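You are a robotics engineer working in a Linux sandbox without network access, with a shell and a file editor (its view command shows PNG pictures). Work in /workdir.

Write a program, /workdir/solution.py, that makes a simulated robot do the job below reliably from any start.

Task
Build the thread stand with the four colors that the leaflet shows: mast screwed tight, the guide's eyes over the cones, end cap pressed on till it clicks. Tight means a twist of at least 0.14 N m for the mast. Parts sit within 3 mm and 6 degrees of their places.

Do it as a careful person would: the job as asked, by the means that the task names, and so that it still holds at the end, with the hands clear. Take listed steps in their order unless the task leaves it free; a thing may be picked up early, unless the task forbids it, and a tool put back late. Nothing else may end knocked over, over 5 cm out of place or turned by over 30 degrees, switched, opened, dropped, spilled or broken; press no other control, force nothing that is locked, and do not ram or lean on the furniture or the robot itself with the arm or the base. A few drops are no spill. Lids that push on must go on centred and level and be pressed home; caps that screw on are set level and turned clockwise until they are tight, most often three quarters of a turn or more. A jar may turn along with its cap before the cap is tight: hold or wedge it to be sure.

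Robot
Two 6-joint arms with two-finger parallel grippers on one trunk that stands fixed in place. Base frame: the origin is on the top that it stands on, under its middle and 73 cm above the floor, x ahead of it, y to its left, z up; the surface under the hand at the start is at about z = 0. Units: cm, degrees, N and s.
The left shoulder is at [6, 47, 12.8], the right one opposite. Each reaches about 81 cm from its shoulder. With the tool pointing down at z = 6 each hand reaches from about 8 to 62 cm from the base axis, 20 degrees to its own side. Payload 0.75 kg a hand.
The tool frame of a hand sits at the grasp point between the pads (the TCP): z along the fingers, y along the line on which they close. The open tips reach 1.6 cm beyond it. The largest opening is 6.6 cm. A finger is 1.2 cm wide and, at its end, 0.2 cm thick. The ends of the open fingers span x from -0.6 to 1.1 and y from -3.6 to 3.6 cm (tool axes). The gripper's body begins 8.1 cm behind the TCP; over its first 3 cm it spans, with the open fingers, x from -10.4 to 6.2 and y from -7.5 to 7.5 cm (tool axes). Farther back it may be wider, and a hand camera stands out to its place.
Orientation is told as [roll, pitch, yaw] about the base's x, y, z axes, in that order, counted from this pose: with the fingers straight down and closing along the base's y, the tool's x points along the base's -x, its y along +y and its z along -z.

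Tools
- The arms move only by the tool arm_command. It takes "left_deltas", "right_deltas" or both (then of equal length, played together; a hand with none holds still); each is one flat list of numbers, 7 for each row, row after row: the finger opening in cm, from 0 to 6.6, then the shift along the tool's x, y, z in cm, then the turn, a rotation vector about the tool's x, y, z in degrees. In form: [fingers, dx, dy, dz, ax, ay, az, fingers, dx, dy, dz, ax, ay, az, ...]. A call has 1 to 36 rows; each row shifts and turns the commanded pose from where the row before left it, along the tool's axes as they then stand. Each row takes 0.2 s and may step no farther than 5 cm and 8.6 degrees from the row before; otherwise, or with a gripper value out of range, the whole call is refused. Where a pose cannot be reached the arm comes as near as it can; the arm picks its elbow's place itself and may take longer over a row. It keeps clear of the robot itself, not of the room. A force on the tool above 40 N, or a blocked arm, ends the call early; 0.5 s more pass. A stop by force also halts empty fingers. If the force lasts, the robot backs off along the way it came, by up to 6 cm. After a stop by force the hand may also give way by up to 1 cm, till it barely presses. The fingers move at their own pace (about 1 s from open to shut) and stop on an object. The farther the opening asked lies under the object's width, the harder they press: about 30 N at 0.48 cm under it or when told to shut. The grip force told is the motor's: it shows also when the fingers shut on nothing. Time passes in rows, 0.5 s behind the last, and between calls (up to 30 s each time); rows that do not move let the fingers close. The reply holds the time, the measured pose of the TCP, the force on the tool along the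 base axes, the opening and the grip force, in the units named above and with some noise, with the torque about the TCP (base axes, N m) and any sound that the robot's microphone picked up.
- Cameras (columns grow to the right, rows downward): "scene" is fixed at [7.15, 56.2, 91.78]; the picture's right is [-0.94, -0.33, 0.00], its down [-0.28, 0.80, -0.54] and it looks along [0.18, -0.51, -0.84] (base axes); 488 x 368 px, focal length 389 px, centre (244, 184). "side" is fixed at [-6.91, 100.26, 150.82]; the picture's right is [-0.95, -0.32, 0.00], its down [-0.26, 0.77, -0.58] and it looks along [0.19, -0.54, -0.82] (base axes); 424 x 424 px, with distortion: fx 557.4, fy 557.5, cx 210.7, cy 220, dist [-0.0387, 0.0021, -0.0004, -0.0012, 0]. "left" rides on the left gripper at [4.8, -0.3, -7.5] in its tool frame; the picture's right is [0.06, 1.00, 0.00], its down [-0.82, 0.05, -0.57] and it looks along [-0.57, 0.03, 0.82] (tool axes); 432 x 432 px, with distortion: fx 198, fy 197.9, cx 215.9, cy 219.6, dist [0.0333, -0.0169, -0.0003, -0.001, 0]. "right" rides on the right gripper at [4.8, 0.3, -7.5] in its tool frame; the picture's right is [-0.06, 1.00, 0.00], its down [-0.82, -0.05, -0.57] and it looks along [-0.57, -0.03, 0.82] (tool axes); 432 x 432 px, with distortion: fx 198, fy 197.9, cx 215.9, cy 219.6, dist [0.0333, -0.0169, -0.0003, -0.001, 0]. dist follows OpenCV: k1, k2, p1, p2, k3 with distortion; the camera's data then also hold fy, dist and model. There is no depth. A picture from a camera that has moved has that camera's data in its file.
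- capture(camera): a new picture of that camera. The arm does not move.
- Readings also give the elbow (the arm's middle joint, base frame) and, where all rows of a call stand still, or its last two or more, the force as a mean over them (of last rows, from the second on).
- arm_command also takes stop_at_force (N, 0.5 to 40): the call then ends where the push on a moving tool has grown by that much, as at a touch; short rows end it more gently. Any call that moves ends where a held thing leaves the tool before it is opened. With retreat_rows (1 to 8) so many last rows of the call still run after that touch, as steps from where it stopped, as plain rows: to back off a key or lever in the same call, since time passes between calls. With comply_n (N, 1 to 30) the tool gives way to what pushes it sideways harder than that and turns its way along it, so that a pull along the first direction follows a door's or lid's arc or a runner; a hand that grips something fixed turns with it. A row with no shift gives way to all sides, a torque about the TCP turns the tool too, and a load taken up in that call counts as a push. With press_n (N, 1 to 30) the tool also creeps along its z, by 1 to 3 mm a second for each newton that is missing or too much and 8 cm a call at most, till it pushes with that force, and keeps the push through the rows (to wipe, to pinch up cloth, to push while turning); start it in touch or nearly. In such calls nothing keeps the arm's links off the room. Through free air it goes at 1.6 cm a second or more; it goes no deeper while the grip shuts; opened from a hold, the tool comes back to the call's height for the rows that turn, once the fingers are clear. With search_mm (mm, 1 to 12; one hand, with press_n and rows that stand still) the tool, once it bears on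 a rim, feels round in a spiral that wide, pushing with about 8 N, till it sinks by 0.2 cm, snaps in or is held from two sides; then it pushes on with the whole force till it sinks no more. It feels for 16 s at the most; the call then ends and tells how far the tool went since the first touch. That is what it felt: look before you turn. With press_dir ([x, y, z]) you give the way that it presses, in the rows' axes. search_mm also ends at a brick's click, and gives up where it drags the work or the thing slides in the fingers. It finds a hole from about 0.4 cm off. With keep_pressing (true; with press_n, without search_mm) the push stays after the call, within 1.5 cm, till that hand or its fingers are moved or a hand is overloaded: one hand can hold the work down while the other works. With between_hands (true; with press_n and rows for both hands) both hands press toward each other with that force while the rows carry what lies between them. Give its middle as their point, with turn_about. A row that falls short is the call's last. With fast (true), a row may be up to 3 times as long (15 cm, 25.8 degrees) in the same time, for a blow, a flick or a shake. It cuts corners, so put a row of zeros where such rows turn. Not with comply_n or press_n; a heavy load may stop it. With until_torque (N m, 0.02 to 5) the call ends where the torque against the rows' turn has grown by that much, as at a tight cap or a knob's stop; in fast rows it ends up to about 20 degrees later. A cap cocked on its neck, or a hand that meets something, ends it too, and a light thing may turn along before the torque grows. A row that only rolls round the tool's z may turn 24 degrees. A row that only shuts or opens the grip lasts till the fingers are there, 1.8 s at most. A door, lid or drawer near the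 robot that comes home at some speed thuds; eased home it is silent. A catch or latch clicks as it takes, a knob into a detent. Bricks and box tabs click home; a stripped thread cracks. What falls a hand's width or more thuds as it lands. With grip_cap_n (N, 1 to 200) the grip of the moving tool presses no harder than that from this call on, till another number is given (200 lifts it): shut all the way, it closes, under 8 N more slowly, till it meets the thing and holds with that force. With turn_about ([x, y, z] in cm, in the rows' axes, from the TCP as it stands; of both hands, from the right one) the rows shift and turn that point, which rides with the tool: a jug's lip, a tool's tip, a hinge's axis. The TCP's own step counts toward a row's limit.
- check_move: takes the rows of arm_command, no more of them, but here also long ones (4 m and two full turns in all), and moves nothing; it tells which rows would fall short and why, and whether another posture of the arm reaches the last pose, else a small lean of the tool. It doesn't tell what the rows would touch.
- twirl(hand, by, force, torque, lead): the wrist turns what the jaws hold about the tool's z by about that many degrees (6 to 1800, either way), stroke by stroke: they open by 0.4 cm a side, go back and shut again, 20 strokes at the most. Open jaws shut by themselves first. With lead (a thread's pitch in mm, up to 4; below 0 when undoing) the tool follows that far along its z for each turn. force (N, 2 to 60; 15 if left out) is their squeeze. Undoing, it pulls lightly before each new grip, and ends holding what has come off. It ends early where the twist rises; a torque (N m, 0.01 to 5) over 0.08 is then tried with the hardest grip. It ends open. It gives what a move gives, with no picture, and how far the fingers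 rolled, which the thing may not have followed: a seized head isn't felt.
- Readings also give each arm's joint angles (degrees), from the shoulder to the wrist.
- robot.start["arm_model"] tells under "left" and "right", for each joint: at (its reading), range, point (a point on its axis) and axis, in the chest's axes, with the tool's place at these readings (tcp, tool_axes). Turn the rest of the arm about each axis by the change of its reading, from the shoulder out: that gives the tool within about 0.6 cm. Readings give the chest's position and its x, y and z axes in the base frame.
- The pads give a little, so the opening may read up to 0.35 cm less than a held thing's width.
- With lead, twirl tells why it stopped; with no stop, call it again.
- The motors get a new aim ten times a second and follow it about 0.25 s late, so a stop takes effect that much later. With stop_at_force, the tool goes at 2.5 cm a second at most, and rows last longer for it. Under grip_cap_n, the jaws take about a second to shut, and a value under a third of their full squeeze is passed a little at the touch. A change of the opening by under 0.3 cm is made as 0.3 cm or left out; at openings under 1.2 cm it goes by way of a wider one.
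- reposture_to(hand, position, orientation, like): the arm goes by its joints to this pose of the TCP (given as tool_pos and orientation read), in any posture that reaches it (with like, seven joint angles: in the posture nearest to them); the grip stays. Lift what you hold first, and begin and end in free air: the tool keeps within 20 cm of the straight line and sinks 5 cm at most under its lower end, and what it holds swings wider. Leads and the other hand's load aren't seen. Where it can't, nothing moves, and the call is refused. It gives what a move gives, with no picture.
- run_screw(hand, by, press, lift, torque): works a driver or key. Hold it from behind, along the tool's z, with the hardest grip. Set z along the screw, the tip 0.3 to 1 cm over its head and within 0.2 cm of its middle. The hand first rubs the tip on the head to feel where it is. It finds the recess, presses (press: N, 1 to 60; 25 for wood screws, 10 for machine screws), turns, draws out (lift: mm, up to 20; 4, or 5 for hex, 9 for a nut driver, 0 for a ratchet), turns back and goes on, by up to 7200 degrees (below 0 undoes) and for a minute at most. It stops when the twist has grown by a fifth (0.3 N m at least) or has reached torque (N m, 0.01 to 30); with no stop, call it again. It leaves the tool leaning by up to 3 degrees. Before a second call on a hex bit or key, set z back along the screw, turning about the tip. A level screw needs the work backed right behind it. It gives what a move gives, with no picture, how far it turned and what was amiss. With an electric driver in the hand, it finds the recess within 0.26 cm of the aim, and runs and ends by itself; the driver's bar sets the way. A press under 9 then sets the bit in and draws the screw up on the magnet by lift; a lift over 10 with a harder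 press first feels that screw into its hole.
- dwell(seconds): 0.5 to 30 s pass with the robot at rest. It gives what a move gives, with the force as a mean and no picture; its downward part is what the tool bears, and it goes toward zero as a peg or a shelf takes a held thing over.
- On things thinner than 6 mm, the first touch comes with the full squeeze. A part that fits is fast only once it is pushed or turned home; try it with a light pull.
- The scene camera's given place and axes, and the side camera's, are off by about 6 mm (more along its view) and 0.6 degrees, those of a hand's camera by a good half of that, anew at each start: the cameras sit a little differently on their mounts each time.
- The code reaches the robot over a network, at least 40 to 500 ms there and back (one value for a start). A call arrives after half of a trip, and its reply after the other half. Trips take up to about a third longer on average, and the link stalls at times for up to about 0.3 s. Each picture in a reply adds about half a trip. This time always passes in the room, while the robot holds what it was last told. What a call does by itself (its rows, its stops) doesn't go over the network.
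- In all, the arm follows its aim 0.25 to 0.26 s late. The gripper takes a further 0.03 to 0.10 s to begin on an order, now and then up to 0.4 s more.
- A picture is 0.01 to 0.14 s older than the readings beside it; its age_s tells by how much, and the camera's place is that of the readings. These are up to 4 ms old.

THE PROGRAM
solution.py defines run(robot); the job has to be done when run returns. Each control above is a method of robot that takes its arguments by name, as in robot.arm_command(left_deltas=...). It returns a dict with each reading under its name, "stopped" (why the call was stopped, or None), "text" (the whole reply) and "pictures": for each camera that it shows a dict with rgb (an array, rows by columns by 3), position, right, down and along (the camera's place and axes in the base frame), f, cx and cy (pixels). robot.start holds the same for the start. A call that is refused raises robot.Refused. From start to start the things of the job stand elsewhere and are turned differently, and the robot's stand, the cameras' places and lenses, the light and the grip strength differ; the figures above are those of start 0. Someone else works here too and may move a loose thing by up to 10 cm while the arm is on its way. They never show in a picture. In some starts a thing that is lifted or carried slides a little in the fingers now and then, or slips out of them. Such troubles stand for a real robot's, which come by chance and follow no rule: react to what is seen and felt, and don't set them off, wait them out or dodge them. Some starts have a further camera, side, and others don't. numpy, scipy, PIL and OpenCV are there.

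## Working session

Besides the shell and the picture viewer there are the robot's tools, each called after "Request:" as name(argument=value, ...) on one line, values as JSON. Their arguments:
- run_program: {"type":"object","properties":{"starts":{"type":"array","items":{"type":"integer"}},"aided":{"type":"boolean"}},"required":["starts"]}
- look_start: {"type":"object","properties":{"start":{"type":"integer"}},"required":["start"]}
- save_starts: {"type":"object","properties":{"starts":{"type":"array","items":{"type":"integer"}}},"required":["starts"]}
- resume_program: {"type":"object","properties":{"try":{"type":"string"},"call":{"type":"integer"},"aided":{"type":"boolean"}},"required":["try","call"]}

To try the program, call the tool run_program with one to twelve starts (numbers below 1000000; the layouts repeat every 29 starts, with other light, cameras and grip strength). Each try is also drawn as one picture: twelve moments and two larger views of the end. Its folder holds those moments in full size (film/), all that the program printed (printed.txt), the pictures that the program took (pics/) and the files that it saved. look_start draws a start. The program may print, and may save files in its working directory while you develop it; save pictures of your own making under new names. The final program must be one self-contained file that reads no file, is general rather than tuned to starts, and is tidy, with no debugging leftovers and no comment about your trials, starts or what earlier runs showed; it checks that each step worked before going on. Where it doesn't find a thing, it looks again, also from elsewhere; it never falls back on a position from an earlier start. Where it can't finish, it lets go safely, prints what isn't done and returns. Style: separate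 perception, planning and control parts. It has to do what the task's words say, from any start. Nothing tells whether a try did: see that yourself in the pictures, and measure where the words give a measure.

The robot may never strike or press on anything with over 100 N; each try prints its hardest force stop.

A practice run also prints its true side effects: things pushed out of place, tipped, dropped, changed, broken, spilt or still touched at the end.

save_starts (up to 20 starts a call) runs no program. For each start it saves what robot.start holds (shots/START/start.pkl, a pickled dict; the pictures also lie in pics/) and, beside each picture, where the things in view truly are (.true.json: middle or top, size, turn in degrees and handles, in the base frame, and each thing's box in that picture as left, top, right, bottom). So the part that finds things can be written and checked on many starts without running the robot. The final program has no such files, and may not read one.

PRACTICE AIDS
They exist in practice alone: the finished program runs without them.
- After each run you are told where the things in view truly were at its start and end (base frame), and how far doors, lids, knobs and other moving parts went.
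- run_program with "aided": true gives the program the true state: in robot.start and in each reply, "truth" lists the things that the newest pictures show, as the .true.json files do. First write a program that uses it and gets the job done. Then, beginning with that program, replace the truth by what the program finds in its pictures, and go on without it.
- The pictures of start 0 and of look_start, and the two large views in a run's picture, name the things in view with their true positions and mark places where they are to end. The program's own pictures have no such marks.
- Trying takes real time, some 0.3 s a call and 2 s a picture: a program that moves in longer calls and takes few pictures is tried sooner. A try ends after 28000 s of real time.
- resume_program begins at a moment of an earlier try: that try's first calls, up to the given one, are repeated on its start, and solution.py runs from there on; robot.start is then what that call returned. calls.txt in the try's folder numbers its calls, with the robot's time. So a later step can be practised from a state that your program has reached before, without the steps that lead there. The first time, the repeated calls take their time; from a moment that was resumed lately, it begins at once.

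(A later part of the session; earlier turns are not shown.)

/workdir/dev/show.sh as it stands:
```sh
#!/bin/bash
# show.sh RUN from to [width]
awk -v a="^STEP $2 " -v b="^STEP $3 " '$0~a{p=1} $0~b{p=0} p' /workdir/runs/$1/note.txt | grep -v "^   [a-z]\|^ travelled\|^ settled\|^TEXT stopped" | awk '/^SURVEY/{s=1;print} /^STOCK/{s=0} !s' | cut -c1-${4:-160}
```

View /workdir/v/m.png

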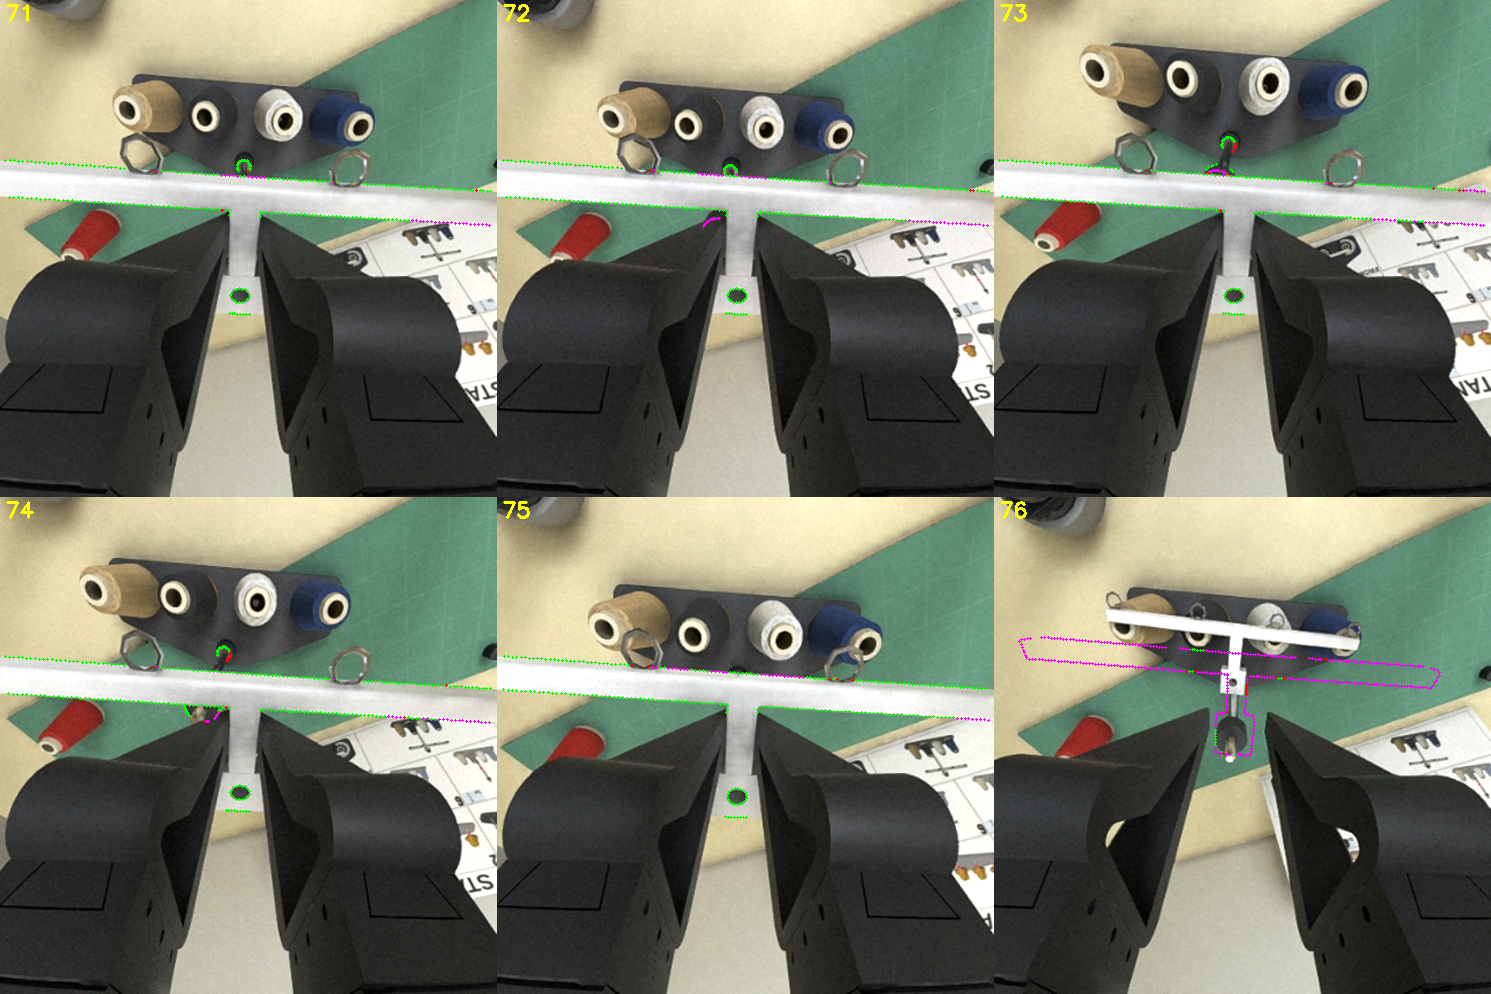

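```bash
cd /workdir && dev/show.sh 034_start19 10 11 170 | head -64
```

```text
STEP 10 end cap MB 267
  #454 644.7s  l n20 [38.63, 49.7, 9.43] [-0.8, -25.4, -46.6] F[5.8, 1.3, -0.6] T[-0.01, 0.17, -0.13] g6.60/0 
  #456 647.4s  l n10 [37.57, 48.4, 8.97] [-1.0, -24.5, 3.4] F[6.1, 0.4, -0.3] T[-0.08, 0.16, 0.03] g6.60/0 
  #458 650.2s  l n10 [38.61, 46.37, 8.62] [0.4, -24.4, 53.2] F[-5.2, 1.2, -1.0] T[-0.15, -0.15, -0.02] g6.60/0 
INSPECTED p[40.59 47.66  0.5 ] t30.7/74 y-0.3
PICK end cap left lean 10 p[40.59 47.66  0.5 ] t30.7/74 y-0.3 q [-15.  15. 116.  25.  59.  16.]
  #460 655.5s  l n13 [40.35, 51.04, 7.8] [-15.0, 17.2, 44.7] F[-4.2, -3.0, 0.4] T[0.15, -0.12, 0.0] g4.20/0 
 refit end cap v87 1 p[40.63 47.61  0.36] t30.6/75 y0.2 moved [ 0.03 -0.05 -0.14] 0.96/44 
  #462 657.2s  l n5 [40.41, 48.86, 2.7] [-15.4, 17.5, 45.6] F[0.9, 0.5, 2.8] T[-0.03, 0.16, -0.1] g4.20/0 
  #463 658.0s  l n1 [40.45, 48.64, 2.36] [-15.6, 18.2, 46.3] F[0.6, -0.1, 2.5] T[-0.02, 0.17, -0.12] g4.20/0 
  #464 659.4s  l n2 [40.44, 48.62, 2.32] [-15.4, 18.3, 46.8] F[-2.0, -0.6, 5.4] T[0.09, -0.1, 0.02] g2.10/22 
  #465 661.2s  l n6 [40.27, 48.6, 6.42] [-15.0, 18.2, 46.9] F[0.8, 0.0, -4.7] T[0.01, -0.13, 0.06] g2.10/22 
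 load v88 slid [-0.06 -0.11  0.02] turned [-0.07 -0.15 -0.02] 0.97/36   g2.10
INSERT left q [76. 15. 63. -4. 94. 26.]
  #467 666.7s  l n21 [18.88, 3.65, 31.35] [-1.0, -8.6, -47.1] F[-3.4, 9.4, -5.3] T[0.08, 0.09, -0.04] g2.10/22 
 load v89 slid [ 0.08  0.08 -0.02] turned [ 0.12 -0.1   0.02] 0.97/36   g2.10
 refit base v89 1 p[22.54  2.4   0.88] t0.3/-168 y82.5 moved [-0.03 -0.06 -0.  ] 0.98/117 
 refit thread guide v89 1 p[18.87  2.88 23.63] t3.8/-20 y83.1 moved [0.   0.02 0.03] 0.98/170 
  #469 668.6s  l n5 [19.13, 3.22, 29.4] [-1.2, -10.2, -47.0] F[0.7, -0.3, 4.3] T[0.2, 0.03, 0.01] g2.10/22 
  #470 669.4s  l n1 [18.97, 3.13, 29.01] [-1.4, -9.4, -47.1] F[-0.5, 1.1, 0.3] T[-0.14, -0.12, -0.02] g2.10/22 
  #471 670.1s  l n1 [19.02, 3.29, 28.91] [-0.9, -9.0, -47.3] F[0.1, -1.1, 2.0] T[-0.08, 0.02, 0.0] g2.10/22 
  #472 670.9s  l n1 [19.1, 3.46, 28.43] [-0.1, -8.3, -47.2] F[0.1, -1.8, 2.5] T[0.09, 0.11, 0.0] g2.10/22 
  #473 671.7s  l n1 [19.03, 3.21, 28.42] [-0.7, -8.6, -47.2] F[0.4, -3.0, 4.1] T[0.16, -0.01, 0.02] g2.10/22 
  #474 672.5s  l n1 [19.03, 3.23, 28.4] [-0.6, -8.5, -47.2] F[0.5, -1.1, 2.1] T[-0.18, 0.02, -0.01] g2.10/22 
  #475 673.2s  l n1 [19.1, 3.41, 28.18] [0.0, -7.9, -47.2] F[-1.2, 3.9, -1.5] T[-0.16, 0.0, -0.03] g2.10/23 
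  #476 674.0s  l n1 [19.08, 3.29, 27.78] [0.1, -7.4, -47.3] F[-1.8, 8.3, -4.5] T[-0.04, -0.07, -0.01] g2.10/22 
  #477 674.8s  l n1 [19.09, 3.24, 27.79] [0.1, -7.5, -47.3] F[-0.6, 3.1, 0.7] T[0.18, 0.0, 0.03] g2.10/22 
  #478 675.6s  l n1 [19.02, 3.23, 27.69] [-0.1, -7.3, -47.3] F[1.4, -0.7, 3.0] T[0.03, -0.08, -0.03] g2.10/22 
FEEL True off [0.02 0.03] h [ 1.17  0.78  0.67  0.19  0.18  0.16 -0.06 -0.47 -0.46 -0.56] side [0.18 0.23 0.05 0.18 0.11 0.08 0.14 0.03 0.04 0.06] Fz 3.0
 load v90 slid [ 0.01  0.01 -0.02] turned [-0.08 -0.4   0.08] 0.97/36   g2.10
  #480 677.0s  l n3 [19.03, 3.28, 27.17] [-0.7, -8.9, -47.3] F[2.6, -9.0, 6.4] T[0.17, 0.09, -0.02] g2.10/22 
LOWER True [ 0.04 -0.01  0.11] F [ 2.6 -9.   6.4]
  #481 678.1s  l n3 [18.96, 3.38, 27.14] [-0.6, -8.7, -47.3] F[-2.4, 5.5, 2.5] T[-0.17, -0.11, 0.02] g2.10/22 
  #482 679.3s  l n3 [18.91, 3.4, 27.13] [-0.8, -8.4, -47.4] F[-1.4, 3.5, 6.2] T[-0.16, -0.08, 0.01] g2.10/22 
  #483 680.5s  l n3 [18.92, 3.4, 27.12] [-0.8, -8.4, -47.2] F[0.6, -3.3, 15.9] T[0.11, 0.1, 0.0] g2.10/22 
  #484 681.7s  l n3 [18.83, 3.37, 26.86] [-0.7, -7.8, -47.4] F[-1.7, 0.1, 13.2] T[-0.03, -0.07, -0.01] g2.04/22 
  #485 682.9s  l n3 [18.74, 3.36, 26.85] [-1.0, -7.6, -47.3] F[-0.1, -4.5, 19.3] T[0.05, -0.04, 0.02] g2.04/22 
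  #486 684.0s  l n3 [18.6, 3.4, 26.68] [-0.9, -7.2, -47.6] F[-1.4, 0.3, 20.0] T[-0.01, -0.09, 0.01] g1.98/23 
  #487 685.2s  l n3 [18.4, 3.42, 26.64] [-1.0, -6.9, -47.7] F[-0.4, -1.7, 23.2] T[0.02, -0.21, 0.03] g1.98/22 
  #488 686.4s  l n3 [18.1, 3.44, 26.59] [-1.2, -6.7, -48.0] F[-1.5, -0.6, 24.8] T[0.08, -0.17, -0.03] g1.98/22 
  #489 687.6s  l n3 [17.95, 3.46, 26.55] [-1.4, -6.4, -48.1] F[-2.5, -0.4, 28.3] T[0.05, -0.27, 0.0] g1.98/22 
  #490 688.7s  l n3 [17.57, 3.51, 26.48] [-1.5, -5.8, -48.5] F[-3.9, 2.6, 26.1] T[0.01, -0.19, 0.01] g1.98/22 
  #491 689.9s  l n3 [17.49, 3.49, 26.43] [-1.5, -5.8, -48.5] F[-3.9, -1.9, 34.2] T[0.19, -0.25, 0.05] g1.98/22 
PRESS False [-3.9 -1.9 34.2]
  #492 691.7s  l n6 [17.59, 3.65, 29.94] [-1.3, -6.0, -48.3] F[-2.3, 9.3, -6.7] T[-0.17, -0.05, 0.07] g1.98/22 
 load v91 slid [-0.08 -0.   -0.38] turned [-0.06 -0.19  0.04] 0.97/33   g1.98
 refit base v91 1 p[22.54  2.4   0.88] t0.3/-168 y82.6 moved [-0.  0.  0.] 0.98/115 
 refit thread guide v91 1 p[18.9   2.82 23.57] t3.7/6 y83.2 moved [ 0.04 -0.06 -0.06] 0.95/172 
AIMED [-0.04 -0.04  0.  ]
INSERT left q [ 72.  16.  62.   4.  95. -20.]
  #494 695.0s  l n10 [18.79, 3.01, 31.04] [-1.3, -7.9, -92.2] F[-0.2, -0.8, 3.2] T[0.14, 0.07, 0.0] g1.98/22 
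 load v92 slid [ 0.04 -0.01  0.03] turned [ 0.05 -0.39  0.04] 0.97/33   g1.98
 refit base v92 1 p[22.56  2.47  0.88] t0.3/-168 y82.5 moved [ 0.02  0.07 -0.  ] 0.99/72 
 refit thread guide v92 1 p[18.84  2.85 23.62] t3.8/3 y83.6 moved [-0.08 -0.05  0.05] 0.92/185 
  #496 696.9s  l n5 [19.16, 3.34, 28.72] [-0.6, -9.0, -92.1] F[0.3, -3.2, 3.2] T[-0.07, -0.01, -0.01] g1.98/22 
  #497 697.6s  l n1 [19.05, 3.42, 28.46] [-1.0, -8.6, -92.1] F[0.6, -3.0, 2.7] T[-0.04, -0.1, 0.05] g1.98/22 
  #498 698.4s  l n1 [19.01, 3.43, 28.38] [-1.2, -8.5, -92.1] F[0.7, 0.1, 2.3] T[0.15, -0.07, 0.02] g1.98/22 
  #499 699.2s  l n1 [19.07, 3.34, 28.16] [-1.1, -8.3, -92.2] F[-1.4, 0.1, 1.8] T[0.13, 0.12, -0.02] g1.98/22 
  #500 700.0s  l n1 [19.09, 3.42, 28.07] [-1.2, -8.0, -92.2] F[0.3, -0.2, 1.4] T[-0.13, -0.04, 0.01] g1.98/22 
  #501 700.7s  l n1 [19.09, 3.32, 27.76] [-1.3, -7.9, -92.2] F[0.7, -0.8, 2.9] T[0.15, -0.02, 0.0] g1.98/22 
  #502 701.5s  l n1 [19.08, 3.31, 27.5] [-1.5, -7.5, -92.2] F[-1.0, 0.6, 0.4] T[-0.12, -0.02, -0.01] g1.98/22 
  #503 702.3s  l n1 [19.1, 3.37, 27.25] [-1.6, -7.1, -92.2] F[-1.6, 2.0, 0.2] T[-0.14, -0.05, 0.02] g1.98/22 
FEEL True off [-0.02 -0.01] h [ 0.86  0.6   0.51  0.29  0.2  -0.11 -0.37 -0.62] side [0.1  0.07 0.11 0.02 0.08 0.02 0.02 0.06] Fz 0.2
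 load v93 slid [ 0.02 -0.06 -0.06] turned [ 0.11 -0.07  0.03] 0.97/33   g1.98
```

```bash
cd /workdir && dev/show.sh 034_start19 9 10 170 | grep -v "^  #" | tail -12; dev/show.sh 034_start19 8 9 150 | grep -v "^  #" | grep -v "^ refit base" | head -36
```

```text
 refit thread guide v79 1 p[33.67  2.8   0.91] t0.0/133 y90.7 moved [ 0.06 -0.02 -0.03] 0.95/327 
 load v80 slid [-0.    0.17  0.04] turned [ 0.04 -1.24  0.23] 0.96/224   g1.11
INSERT left q [ 75.  22.  55.  -9. 100.  65.]
 load v81 slid [0.04 0.01 0.04] turned [0.12 0.3  0.05] 0.85/190   g1.11
 refit base v81 1 p[22.56  2.46  0.89] t0.3/-169 y82.5 moved [ 0.04 -0.03 -0.01] 0.99/112 
 refit mast v81 1 p[18.89  2.97  3.81] t0.2/-122 y82.5 moved [-0.01  0.08  0.02] 0.95/104 
FEEL True off [-0.05 -0.07] h [ 0.91  0.81  0.69  0.42  0.02 -0.27 -0.29 -0.43 -0.8 ] side [0.18 0.01 0.05 0.05 0.08 0.15 0.13 0.08 0.09] Fz 0.4
 load v82 slid [-0.02 -0.02  0.06] turned [-0.34  1.98  0.04] 0.89/203   g1.11
LOWER True [-0.1   0.03 -0.03] F [  4.1 -12.    5.9]
 refit thread guide v83 1 p[18.9   2.92 23.6 ] t3.6/-18 y82.9 moved [ 0.04  0.01 -0.16] 0.98/282 
 refit base v83 1 p[22.57  2.46  0.88] t0.3/-169 y82.5 moved [ 0.01 -0.   -0.01] 0.98/107 
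SEATED thread guide p[ 0.02 -0.16 -0.02] t3.9/-99 y0.4
STEP 8 mast MB 267
PICK mast left lean 0 p[27.35 41.69  2.49] t0.1/79 y89.6 q [ 14. -26. 117.   0.  90.   2.]
 refit mast v63 1 p[27.32 41.77  2.59] t0.1/-46 y89.6 moved [-0.03  0.08  0.1 ] 0.96/161 
 load v64 slid [-0.   -0.16  0.01] turned [-0.37 -0.16 -0.01] 0.98/65   g2.49
INSERT left q [ 74.  22.  58.   0. 101.  -4.]
 load v65 slid [0.05 0.01 0.03] turned [-0.12 -0.02 -0.  ] 0.86/50   g2.49
FEEL False off [-0.15 -0.25] h [0.99 0.64 0.6  0.26 0.22 0.19 0.17 0.16 0.17 0.12 0.01 0.04] side [0.44 0.22 0.23 0.26 0.14 0.27 0.11 0.2  0.15 0.29 0
 load v66 slid [ 0.02 -0.01 -0.03] turned [0.19 0.16 0.  ] 0.85/50   g2.49
FEEL False off [-0.01 -0.05] h [1.12 0.73 0.72 0.49 0.23 0.15 0.07 0.05 0.04 0.04 0.04 0.04] side [0.22 0.14 0.09 0.19 0.17 0.15 0.13 0.09 0.09 0.05 0
 load v67 slid [ 0.02  0.02 -0.01] turned [-0.05 -0.48 -0.  ] 0.81/46   g2.49
AIMED [0.   0.04 0.  ]
FEEL False off [ 0.02 -0.14] h [0.83 0.81 0.6  0.1  0.1  0.05 0.05 0.04 0.04 0.04 0.04] side [0.04 0.04 0.13 0.16 0.16 0.16 0.07 0.17 0.14 0.21 0.04] 
 load v68 slid [ 0.    0.04 -0.05] turned [ 0.06  0.81 -0.  ] 0.80/48   g2.49
AIMED [0.   0.04 0.  ]
FEEL False off [ 0.   -0.04] h [1.01 0.73 0.63 0.28 0.26 0.21 0.08 0.07 0.06 0.06 0.06] side [0.28 0.14 0.12 0.24 0.13 0.02 0.04 0.11 0.11 0.04 0.04] 
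 load v69 slid [-0.02 -0.04 -0.  ] turned [ 0.21 -0.87  0.  ] 0.84/48   g2.49
AIMED [0.   0.08 0.  ]
FEEL False off [-0.19 -0.  ] h [0.59 0.55 0.2  0.19 0.19 0.18 0.08 0.07 0.07 0.07] side [0.19 0.36 0.26 0.08 0.14 0.1  0.09 0.19 0.35 0.1 ] Fz 7.8
 load v70 slid [-0.06  0.01  0.08] turned [0.07 2.53 0.01] 0.90/57   g2.49
AIMED [0.04 0.08 0.  ]
FEEL False off [ 0.05 -0.04] h [0.79 0.73 0.53 0.39 0.04 0.02 0.01 0.   0.  ] side [0.09 0.13 0.16 0.05 0.11 0.11 0.06 0.21 0.2 ] Fz 6.0
 load v71 slid [ 0.04 -0.   -0.03] turned [ 0.31 -2.86 -0.01] 0.86/48 WIDE  g2.49
AIMED [-0.04  0.08  0.  ]
FEEL False off [0.01 0.08] h [ 0.98  0.56  0.37  0.34  0.33  0.25  0.04  0.02 -0.    0.01  0.01] side [0.18 0.31 0.18 0.09 0.06 0.03 0.08 0.37 0.08 0.
 load v72 slid [ 0.07  0.02 -0.02] turned [-0.02  0.12 -0.  ] 0.79/45   g2.49
AIMED [-0.08  0.    0.  ]
FEEL False off [-0.01  0.03] h [0.75 0.59 0.34 0.25 0.09 0.02 0.03] side [0.34 0.05 0.06 0.09 0.07 0.04 0.04] Fz 5.4
 load v73 slid [-0.01 -0.02  0.  ] turned [-0.04  0.25 -0.  ] 0.86/49   g2.49
AIMED [ 0.12 -0.04  0.  ]
FEEL False off [ 0.02 -0.16] h [0.51 0.18 0.16 0.14 0.14 0.14 0.03 0.04 0.05 0.04] side [0.2  0.21 0.12 0.01 0.02 0.16 0.41 0.25 0.1  0.41] Fz 1.4
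 load v74 slid [-0.   -0.02 -0.04] turned [0.05 1.27 0.01] 0.78/45   g2.49
AIMED [0.12 0.04 0.  ]
FEEL True off [-0.   -0.01] h [ 0.59  0.57  0.46  0.26  0.06  0.03 -0.   -0.07 -0.29 -0.43 -0.68] side [0.15 0.15 0.17 0.36 0.28 0.15 0.08 0.19 0.04 0
 load v75 slid [-0.04 -0.    0.07] turned [-0.33  0.38  0.  ] 0.93/56   g2.49
LOWER True [ 0.29 -0.09 -0.04] F [  4.3 -10.5   6.4]
THREAD [   2.41    0.23 -149.39] [ 0.04 -0.13 -0.02] [-0.02  0.32  0.04]
```

```bash
cd /workdir && dev/show.sh 034_start19 10 11 150 | sed -n 64,84p; for f in runs/03[0-4]_start*/note.txt; do awk -v f=$(basename $(dirname $f)) '/^STEP/{s=$2} s==10&&/^LOWER/{n=0; l=1; z0=z; x0=x; y0=y} s==10&&/^  #/{split($0,a,"["); split(a[2],b,/[],]/); x=b[1]; y=b[2]; z=b[3]; n++; split($0,g," g")} s==10&&/^PRESS/{printf "%s %s n%d dz %.2f dxy %.2f g%s F%s\n", f, $2, n, z-z0, sqrt((x-x0)^2+(y-y0)^2), substr(g[2],1,7), $NF}' $f; done
```

```text
 load v93 slid [ 0.02 -0.06 -0.06] turned [ 0.11 -0.07  0.03] 0.97/33   g1.98
  #505 703.8s  l n3 [19.1, 3.27, 26.79] [-1.0, -7.9, -92.2] F[1.8, -9.3, 6.3] T[0.14, 0.13, -0.01] g1.98/22 
LOWER True [0.07 0.   0.13] F [ 1.8 -9.3  6.3]
  #506 704.9s  l n3 [19.09, 3.29, 26.77] [-0.8, -7.7, -92.3] F[-1.1, 7.1, 3.0] T[-0.1, -0.02, 0.01] g1.98/22 
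  #507 706.1s  l n3 [19.1, 3.29, 26.77] [-0.8, -7.6, -92.3] F[-0.8, -1.4, 12.9] T[0.03, -0.01, 0.0] g1.98/22 
  #508 707.3s  l n3 [19.1, 3.3, 26.77] [-0.7, -7.6, -92.3] F[1.9, -7.2, 19.0] T[0.16, 0.04, 0.01] g1.98/22 
  #509 708.5s  l n3 [19.1, 3.3, 26.76] [-0.7, -7.6, -92.3] F[-0.3, -4.3, 21.4] T[0.21, -0.03, -0.02] g1.98/22 
  #510 709.6s  l n3 [19.08, 3.32, 26.74] [-0.6, -7.5, -92.4] F[-1.9, 0.2, 21.2] T[0.05, 0.1, 0.04] g1.98/22 
  #511 710.8s  l n3 [19.05, 3.35, 26.76] [-0.4, -7.4, -92.5] F[-1.5, -4.9, 27.7] T[0.08, 0.11, 0.01] g1.98/22 
  #512 712.0s  l n3 [18.85, 3.38, 26.68] [-0.3, -7.0, -92.6] F[-2.0, -7.6, 31.9] T[0.26, 0.07, -0.03] g1.98/22 
  #513 713.2s  l n3 [18.84, 3.38, 26.68] [-0.1, -7.0, -92.7] F[-2.6, -4.4, 33.3] T[0.05, 0.06, -0.03] g1.98/22 
  #514 714.4s  l n3 [18.81, 3.39, 26.67] [-0.1, -6.9, -92.9] F[-2.3, -6.3, 35.8] T[-0.03, -0.22, 0.06] g1.98/22 
  #515 715.4s  l n3 [18.74, 3.37, 26.72] [-0.1, -6.9, -93.0] F[-0.4, 2.0, 1.1] T[0.15, 0.06, 0.02] g1.98/22 stopped in row 3 (left hand): the force on
TROUBLE stopped in row 3 (left hand): the force on the tool passed its limit at 40 N (the readings are from after the stop); the commanded pose is now
  #516 716.2s {'grip_cap_n': 200} l n1 [18.81, 3.41, 26.74] [0.0, -6.9, -93.0] F[0.2, -0.7, 2.1] T[0.13, 0.07, -0.02] g1.98/23 r n1 [24.74, -36.55, 33
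  #517 717.8s  l n5 [18.88, 3.47, 29.87] [0.6, -7.8, -93.0] F[-2.1, 8.6, -6.8] T[-0.13, -0.03, 0.01] g1.98/22 
SURVEY 0
STOCK 14 board [34.55  1.91 -0.48] 
  #536 751.9s  r n10 [25.21, -36.16, 33.46] [-1.3, -1.7, 21.5] F[4.2, 2.4, 5.0] T[0.1, -0.1, 0.03] g6.57/0 
INSERT left q [73. 15. 62.  2. 94. -7.]
  #537 755.4s  l n13 [19.22, 2.75, 30.39] [-1.9, -6.9, -79.2] F[-2.9, 9.6, -7.1] T[-0.17, -0.01, 0.0] g1.98/22 
030_start0 True n6 dz -0.15 dxy 0.03 g1.99/30 F25.3]
030_start16 True n3 dz -0.15 dxy 0.09 g2.06/28 F11.6]
030_start2 True n4 dz -0.12 dxy 0.04 g2.08/24 F15.7]
030_start20 True n4 dz -0.16 dxy 0.07 g2.09/29 F18.9]
030_start4 True n3 dz -0.20 dxy 0.05 g2.05/22 F10.5]
032_start20 True n5 dz -0.49 dxy 0.04 g2.09/29 F]
033_start1 True n4 dz -0.21 dxy 0.04 g1.96/33 F13.5]
033_start13 True n2 dz -0.11 dxy 0.06 g2.06/34 F12.7]
033_start14 True n4 dz -0.11 dxy 0.05 g2.11/33 F16.6]
033_start21 True n5 dz -0.16 dxy 0.15 g2.10/27 F24.3]
033_start24 True n4 dz -0.18 dxy 0.08 g2.09/32 F16.9]
033_start25 True n3 dz -0.14 dxy 0.06 g2.13/24 F11.5]
033_start7 False n11 dz -0.71 dxy 1.02 g1.98/20 F28.3]
033_start7 True n8 dz -0.58 dxy 0.10 g1.97/20 F21.1]
033_start8 True n2 dz -0.17 dxy 0.04 g2.09/23 F15.4]
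034_start10 True n4 dz -0.10 dxy 0.06 g2.06/33 F20.9]
034_start17 True n5 dz -0.20 dxy 0.08 g2.09/32 F13.8]
034_start19 False n11 dz -0.74 dxy 1.55 g1.98/22 F34.2]
034_start19 False n11 dz -0.18 dxy 0.67 g1.95/22 F]
034_start19 False n11 dz -0.39 dxy 1.20 g1.95/22 F31.6]
034_start26 True n3 dz -0.13 dxy 0.02 g2.00/33 F11.1]
034_start27 True n4 dz -0.16 dxy 0.07 g2.11/33 F11.6]
034_start6 True n3 dz -0.16 dxy 0.02 g2.09/31 F10.6]
```

```bash
cd /workdir/dev && python3 t61.py 034_start19:88,89,90,91,93,102
```

```text
(no output)
```

View /workdir/v/m.png

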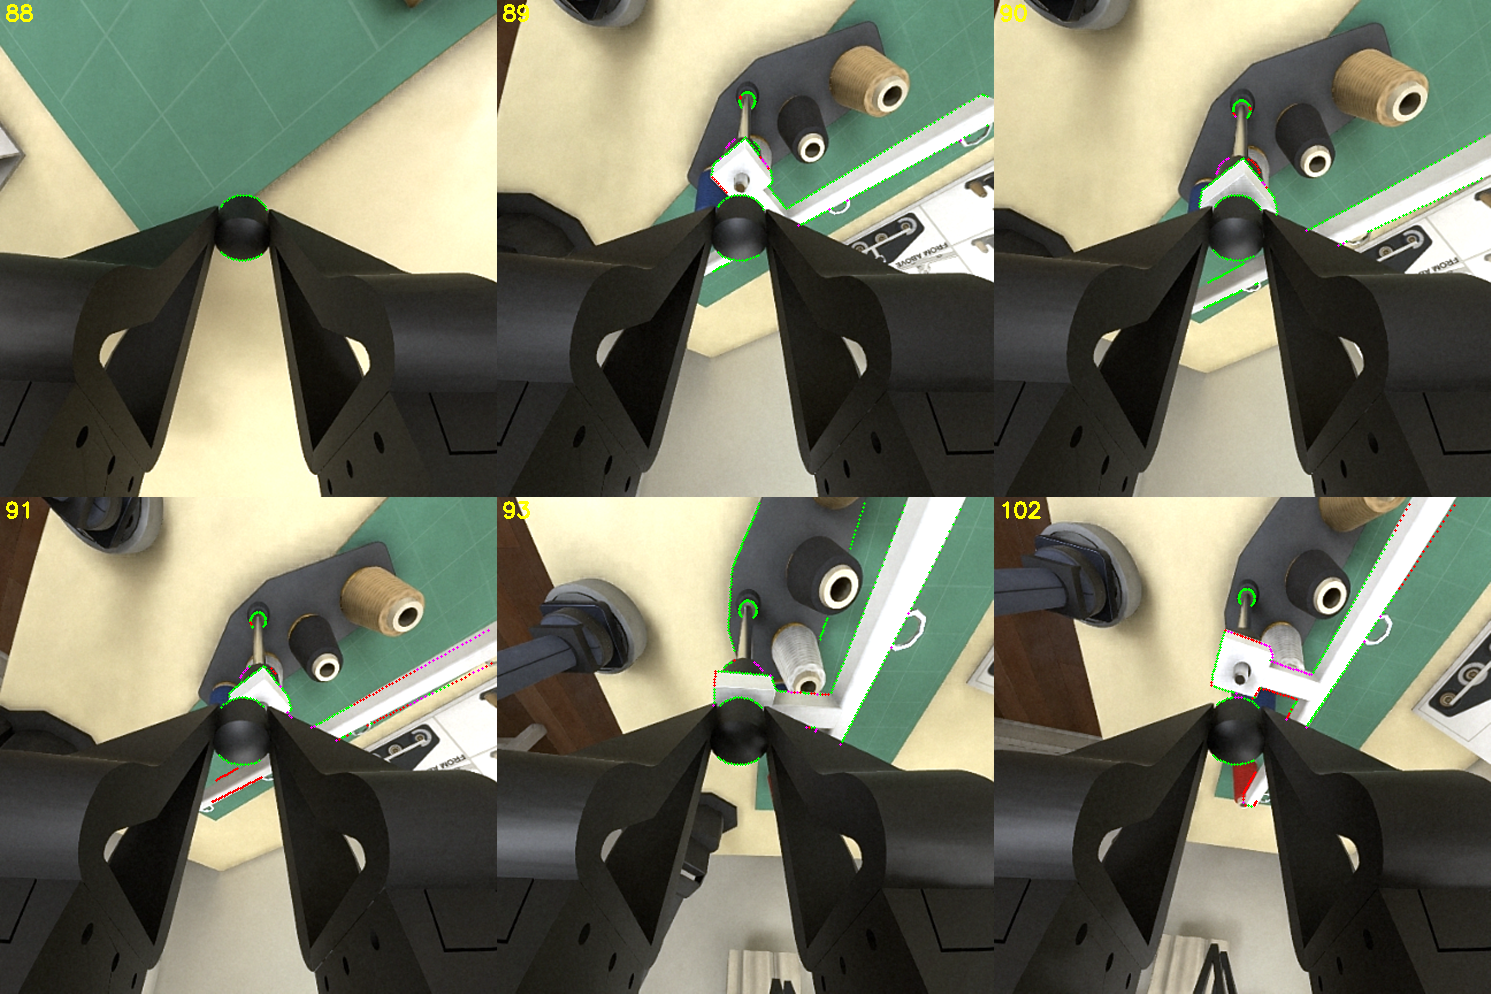

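```bash
cd /workdir && for f in runs/0[23][0-9]_start*/note.txt; do awk -v f=$(basename $(dirname $f)) '/^STEP/{s=$2} /^PICK/{felt=0;k=0; p=$2" "$3} /^FEEL/{felt=1} /^ load/{k++; l=$0; gsub(/[][]/," ",l); split(l,a," "); if(!felt && (a[6]^2>0.09 || a[8]^2+a[9]^2>16 || l~/LOST/)) print f, "s"s, p, "look"k, substr($0,6,95)}' $f; done | tail -40; grep -B6 -A1 "TROUBLE.*held" runs/033_start14/note.txt | cut -c1-190
```

```text
022_start61 s1 cone holder look3  v25 slid [-0.11  0.04 -0.  ] turned [0.96 5.68 0.19] 0.94/104 
023_start0 s1 cone holder look4  v26 slid [-0.16  0.04  0.05] turned [1.04 5.04 0.21] 0.94/117 
023_start0 s3 cone holder look3  v43 slid [ 0.17  0.   -0.36] turned [-0.    2.24 -0.42] 0.86/123 
023_start9 s5 white cone look2  v44 slid [0.32 0.03 0.63] turned [-0.18  1.31 -0.25] 0.86/140 
023_start9 s6 black cone look4  v50 slid [-0.09  0.17  0.8 ] turned [-1.65 13.01  0.73] 0.45/51 WIDE
023_start9 s6 black cone look5  v51 slid [ 0.77 -0.08  1.55] turned [ 2.99  3.28 -0.92] 0.74/118 WIDE
029_start21 s6 black cone look2  v71 slid [0.03 0.05 0.5 ] turned [-0.31 -0.15  0.24] 0.76/104 WIDE  g4.17
029_start3 s10 end cap look2  v85 slid [ 0. -0.  0.] turned [0. 0. 0.] 0.58/18 WIDE LOST g2.09
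030_start14 s0 cone holder look2  v20 slid [0.02 0.   0.34] turned [ 0.72 -0.55 -0.58] 0.98/120   g3.65
030_start14 s6 black cone look1  v52 slid [ 0. -0.  0.] turned [0. 0. 0.] 0.52/92 WIDE LOST g4.27
030_start4 s9 thread guide look2  v91 slid [ 0. -0.  0.] turned [-0. -0.  0.] 0.38/59 WIDE LOST g1.12
033_start13 s1 cone holder look2  v28 slid [0.12 0.03 0.36] turned [ 0.5  -0.9   0.06] 0.97/99   g3.50
033_start13 s4 blue cone look1  v63 slid [ 0.22  0.05 -0.31] turned [ 0.48  1.22 -0.03] 0.72/131 WIDE  g4.24
033_start13 s7 beige cone look1  v90 slid [ 0.16  0.02 -0.32] turned [ 0.12 -1.31  0.4 ] 0.82/105   g4.30
033_start21 s1 cone holder look2  v41 slid [-0.01 -0.02  0.33] turned [ 0.2  -1.15  0.11] 0.97/109   g3.53
033_start21 s7 beige cone look1  v75 slid [0.09 0.08 3.21] turned [ 1.84 -0.5  -0.14] 0.83/101 WIDE  g3.67
033_start25 s9 thread guide look2  v72 slid [-0.49  0.01  1.41] turned [  0.51 -12.1    0.17] 0.81/236 WIDE  g1.11
033_start8 s3 cone holder look2  v35 slid [-0.02 -0.12  0.68] turned [-0.58 -0.87  0.1 ] 0.91/110   g3.59
034_start11 s7 beige cone look2  v59 slid [-0.04  0.01  0.49] turned [0.59 0.53 1.56] 0.83/104   g4.25
034_start15 s5 white cone look1  v48 slid [-0. -0. -0.] turned [-0.  0.  0.] 0.41/55 WIDE LOST g4.50
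034_start15 s10 end cap look11  v115 slid [ 0. -0. -0.] turned [-0. -0.  0.] 0.91/20 WIDE LOST g2.05
034_start15 s10 end cap look16  v128 slid [ 0. -0. -0.] turned [-0. -0.  0.] 0.79/19 WIDE LOST g2.05
034_start15 s10 end cap look26  v154 slid [ 0. -0.  0.] turned [ 0.  0. -0.] 0.81/17 WIDE LOST g2.05
034_start19 s5 white cone look2  v45 slid [-0.05  0.    0.55] turned [-0.56  0.45 -0.14] 0.78/98   g4.17
034_start26 s5 white cone look1  v61 slid [0.77 0.18 3.66] turned [-1.5  -0.15  0.45] 0.93/123 WIDE  g3.55
034_start26 s6 black cone look2  v68 slid [0.34 0.01 0.31] turned [ 0.5  -0.63  0.22] 0.97/157   g4.22
034_start6 s10 end cap look2  v97 slid [ 0. -0. -0.] turned [0. 0. 0.] 0.56/19 WIDE LOST g2.09
  #132 193.5s  r n2 [35.1, -31.16, 8.13] [2.4, 1.1, 28.3] F[-0.4, -0.5, 4.7] T[0.05, 0.09, -0.01] g4.32/33 
  #133 195.4s  r n6 [34.85, -31.22, 12.13] [2.5, 0.7, 28.3] F[1.1, 0.2, -5.3] T[0.14, -0.16, -0.01] g4.32/33 
 load v40 slid [ 0.15  0.13 -0.21] turned [ 0.56 -1.11 -0.5 ] 0.91/130   g4.32
INSERT right q [57. 20. 88.  1. 74.  1.]
  #135 198.6s  r n13 [34.23, -26.0, 23.7] [2.6, 1.6, 33.5] F[-1.7, -1.3, -2.0] T[0.09, -0.01, 0.0] g0.00/22 stopped in row 6 (right hand): the held thing left the tool; the commanded pose is
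TEXT heard: thud | stopped in row 6 (right hand): the held thing left the tool; the commanded pose is now the measured one
TROUBLE stopped in row 6 (right hand): the held thing left the tool; the commanded pose is now the measured one ['insert', 'outer', 'travel', 'follow', 'send']
  #136 199.4s {'grip_cap_n': 200} l n1 [24.63, 36.88, 33.69] [1.3, -0.6, -19.2] F[0.5, 0.6, 0.3] T[-0.02, 0.05, -0.04] g5.11/0 r n1 [34.23, -26.0, 23.7] [2.6, 1.6, 33.5] F[-1.3, -0.8, -1.4] 
```

```bash
cd /workdir && dev/show.sh 034_start23 9 10 170 | grep -v "^  #" | head -52; grep "^ refit mast" runs/034_start23/note.txt | tail -12 | head -5
```

```text
STEP 9 thread guide MB 267
PICK thread guide left lean 0 p[45.85 11.46  0.93] t0.0/-102 y-90.1 q [  44.   38.   72.   -0.   70. -136.]
 refit thread guide v93 1 p[45.86 11.46  0.9 ] t0.0/38 y-90.0 moved [ 0.01  0.   -0.03] 0.96/304 
 load v94 slid [ 0.05  0.03 -0.05] turned [ 0.34 -0.62  0.23] 0.96/217   g1.08
INSERT left q [69. -6. 93. -0. 93. 51.]
 load v95 slid [-0.11 -0.03  0.1 ] turned [ 0.18 -0.19 -0.04] 0.80/168   g1.08
 refit base v95 1 p[18.31 16.36  0.35] t0.0/-146 y71.1 moved [0.1  0.26 0.  ] 0.93/74 
 refit mast v95 1 p[14.56 17.22  2.89] t4.4/-176 y71.5 moved [-0.15 -0.42  0.11] 0.87/86 
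FEEL True off [-0.09  0.03] h [ 0.72  0.45  0.24  0.18  0.   -0.18 -0.38 -0.68] side [0.16 0.01 0.14 0.03 0.05 0.1  0.09 0.1 ] Fz 3.5
 load v96 slid [-2.07  0.03 -0.2 ] turned [-0.9  46.81 -0.38] 0.83/84 WIDE  g1.08
LOWER False [-0.04 -1.61  4.78] F [-1.7  0.2  3.5]
 load v97 slid [ 0.1  -0.01 -0.26] turned [0.04 1.95 0.02] 0.78/77   g1.08
 refit base v97 1 p[18.28 16.33  0.35] t0.0/-123 y71.1 moved [-0.03 -0.03 -0.  ] 0.88/90 
 refit mast v97 1 p[14.54 17.19  2.89] t4.4/-176 y71.4 moved [0. 0. 0.] 0.19/26 0.47/63 FAILED
 load v98 slid [ 0.02  0.06 -0.03] turned [-0.87 -0.01 -0.43] 0.80/75   g1.08
 refit base v98 1 p[18.31 16.39  0.35] t0.0/-120 y71.1 moved [0.03 0.06 0.  ] 0.85/75 
 refit mast v98 1 p[14.54 17.22  3.09] t4.3/-177 y71.9 moved [-0.02 -0.03  0.2 ] 0.86/160 
AIMED [0.04 0.   0.  ]
PUTDOWN left p[35.57  2.56  2.56] t131.6/-151 y29.4
 load v99 slid [ 0.8  -0.03  1.33] turned [ -0.36 -58.83   1.71] 0.80/111 WIDE  g1.08
 refit thread guide v100 1 p[36.64  3.21  0.88] t0.0/-160 y-61.5 moved [ 0.71  0.43 -0.02] 0.86/234 
PICK thread guide left lean 0 p[36.64  3.21  0.88] t0.0/-160 y-61.5 q [ 58.  42.  65.  -0.  74. -93.]
 refit thread guide v101 1 p[36.67  3.26  0.84] t0.0/-34 y-61.4 moved [ 0.03  0.05 -0.03] 0.99/325 
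 load v102 slid [ 0.06 -0.03 -0.05] turned [ 0.36 -0.86  0.23] 0.96/216   g1.08
INSERT left q [69. -6. 93.  0. 93. 50.]
 load v103 slid [-0.07 -0.08  0.03] turned [ 0.   -0.07  0.09] 0.81/170   g1.08
 refit base v103 1 p[18.32 16.37  0.35] t0.0/-118 y71.1 moved [ 0.01 -0.02  0.  ] 0.92/72 
 refit mast v103 1 p[14.55 17.2   3.12] t4.3/-177 y72.3 moved [0.   0.   0.03] 0.90/96 
FEEL True off [-0.1   0.05] h [ 0.7   0.43  0.24  0.17  0.04 -0.16 -0.22 -0.26 -0.41 -0.6 ] side [0.04 0.1  0.1  0.03 0.05 0.05 0.05 0.01 0.11 0.01] Fz 9.8
 load v104 slid [-0.15  0.05  0.01] turned [-0.27  6.16 -0.15] 0.78/162   g1.08
LOWER False [ 0.03 -0.    2.27] F [ 0.5 -1.1  9.8]
 load v105 slid [-2.11  0.02  0.04] turned [-0.31 45.24 -0.11] 0.90/82 WIDE  g1.08
 refit base v105 1 p[18.3  16.32  0.35] t0.0/-115 y71.2 moved [-0.02 -0.05 -0.  ] 0.86/86 
 refit mast v105 1 p[14.53 17.15  3.12] t4.3/-176 y72.4 moved [0. 0. 0.] 0.24/34 0.51/71 FAILED
 load v106 slid [ 0.2   0.01 -0.05] turned [-0.14  0.63 -0.  ] 0.87/84   g1.08
 refit base v106 1 p[18.29 16.34  0.35] t0.0/-115 y71.2 moved [-0.01  0.02 -0.  ] 0.83/74 
 refit mast v106 1 p[14.53 17.22  3.2 ] t4.2/-176 y72.7 moved [0.01 0.05 0.08] 0.81/155 
AIMED [0.04 0.   0.  ]
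PUTDOWN left p[35.92  2.7   2.51] t128.4/-150 y30.0
 load v107 slid [-0.  0.  0.] turned [0. 0. 0.] 0.60/77 WIDE LOST g1.08
TROUBLE stopped in row 8 (left hand): the force on the tool passed its limit at 40 N (the readings are from after the stop); the commanded pose is now the measured one ['
SURVEY 0
STOCK 14 board [34.34 11.51 -0.05] 
PUTDOWN left p[35.94  2.71  2.51] t128.4/-150 y30.0
 load v116 slid [ 1.76 -0.02  1.07] turned [  0.29 -13.24  -0.  ] 0.70/203 WIDE  g1.08
 refit thread guide v117 1 p[37.71  3.67  0.87] t0.0/-107 y-60.0 moved [ 0.15  0.08 -0.03] 0.66/172 0.65/180 
PICK thread guide left lean 0 p[37.71  3.67  0.87] t0.0/-107 y-60.0 q [ 57.  42.  63.  -0.  74. -93.]
 refit thread guide v118 1 p[37.74  3.74  0.85] t0.0/37 y-59.9 moved [ 0.03  0.06 -0.02] 0.99/323 
 load v119 slid [ 0.04 -0.01 -0.03] turned [ 0.25 -0.73  0.25] 0.93/198   g1.08
INSERT left q [69. -6. 93.  1. 94. 50.]
 load v120 slid [-0.08 -0.04  0.01] turned [-0.02  0.31 -0.11] 0.75/95 WIDE  g1.08
 refit base v120 1 p[18.33 16.4   0.35] t0.1/-115 y71.1 moved [0.05 0.06 0.  ] 0.91/73 
 refit mast v63 1 p[26.82 51.19  2.57] t0.1/-67 y-89.7 moved [-0.09 -0.05  0.04] 0.90/144 
 refit mast v91 1 p[14.66 17.4   3.59] t4.8/-172 y70.4 moved [-0.18 -0.19  0.03] 0.38/51 0.86/126 
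 refit mast v92 1 p[14.6  17.37  2.77] t4.4/-177 y71.5 moved [-0.05  0.07 -0.38] 0.49/67 0.92/128 
 refit mast v95 1 p[14.56 17.22  2.89] t4.4/-176 y71.5 moved [-0.15 -0.42  0.11] 0.87/86 
 refit mast v97 1 p[14.54 17.19  2.89] t4.4/-176 y71.4 moved [0. 0. 0.] 0.19/26 0.47/63 FAILED
```

```bash
cd /workdir/dev && python3 t61.py 034_start23:92,95,96,97,99,104
```

```text
(no output)
```

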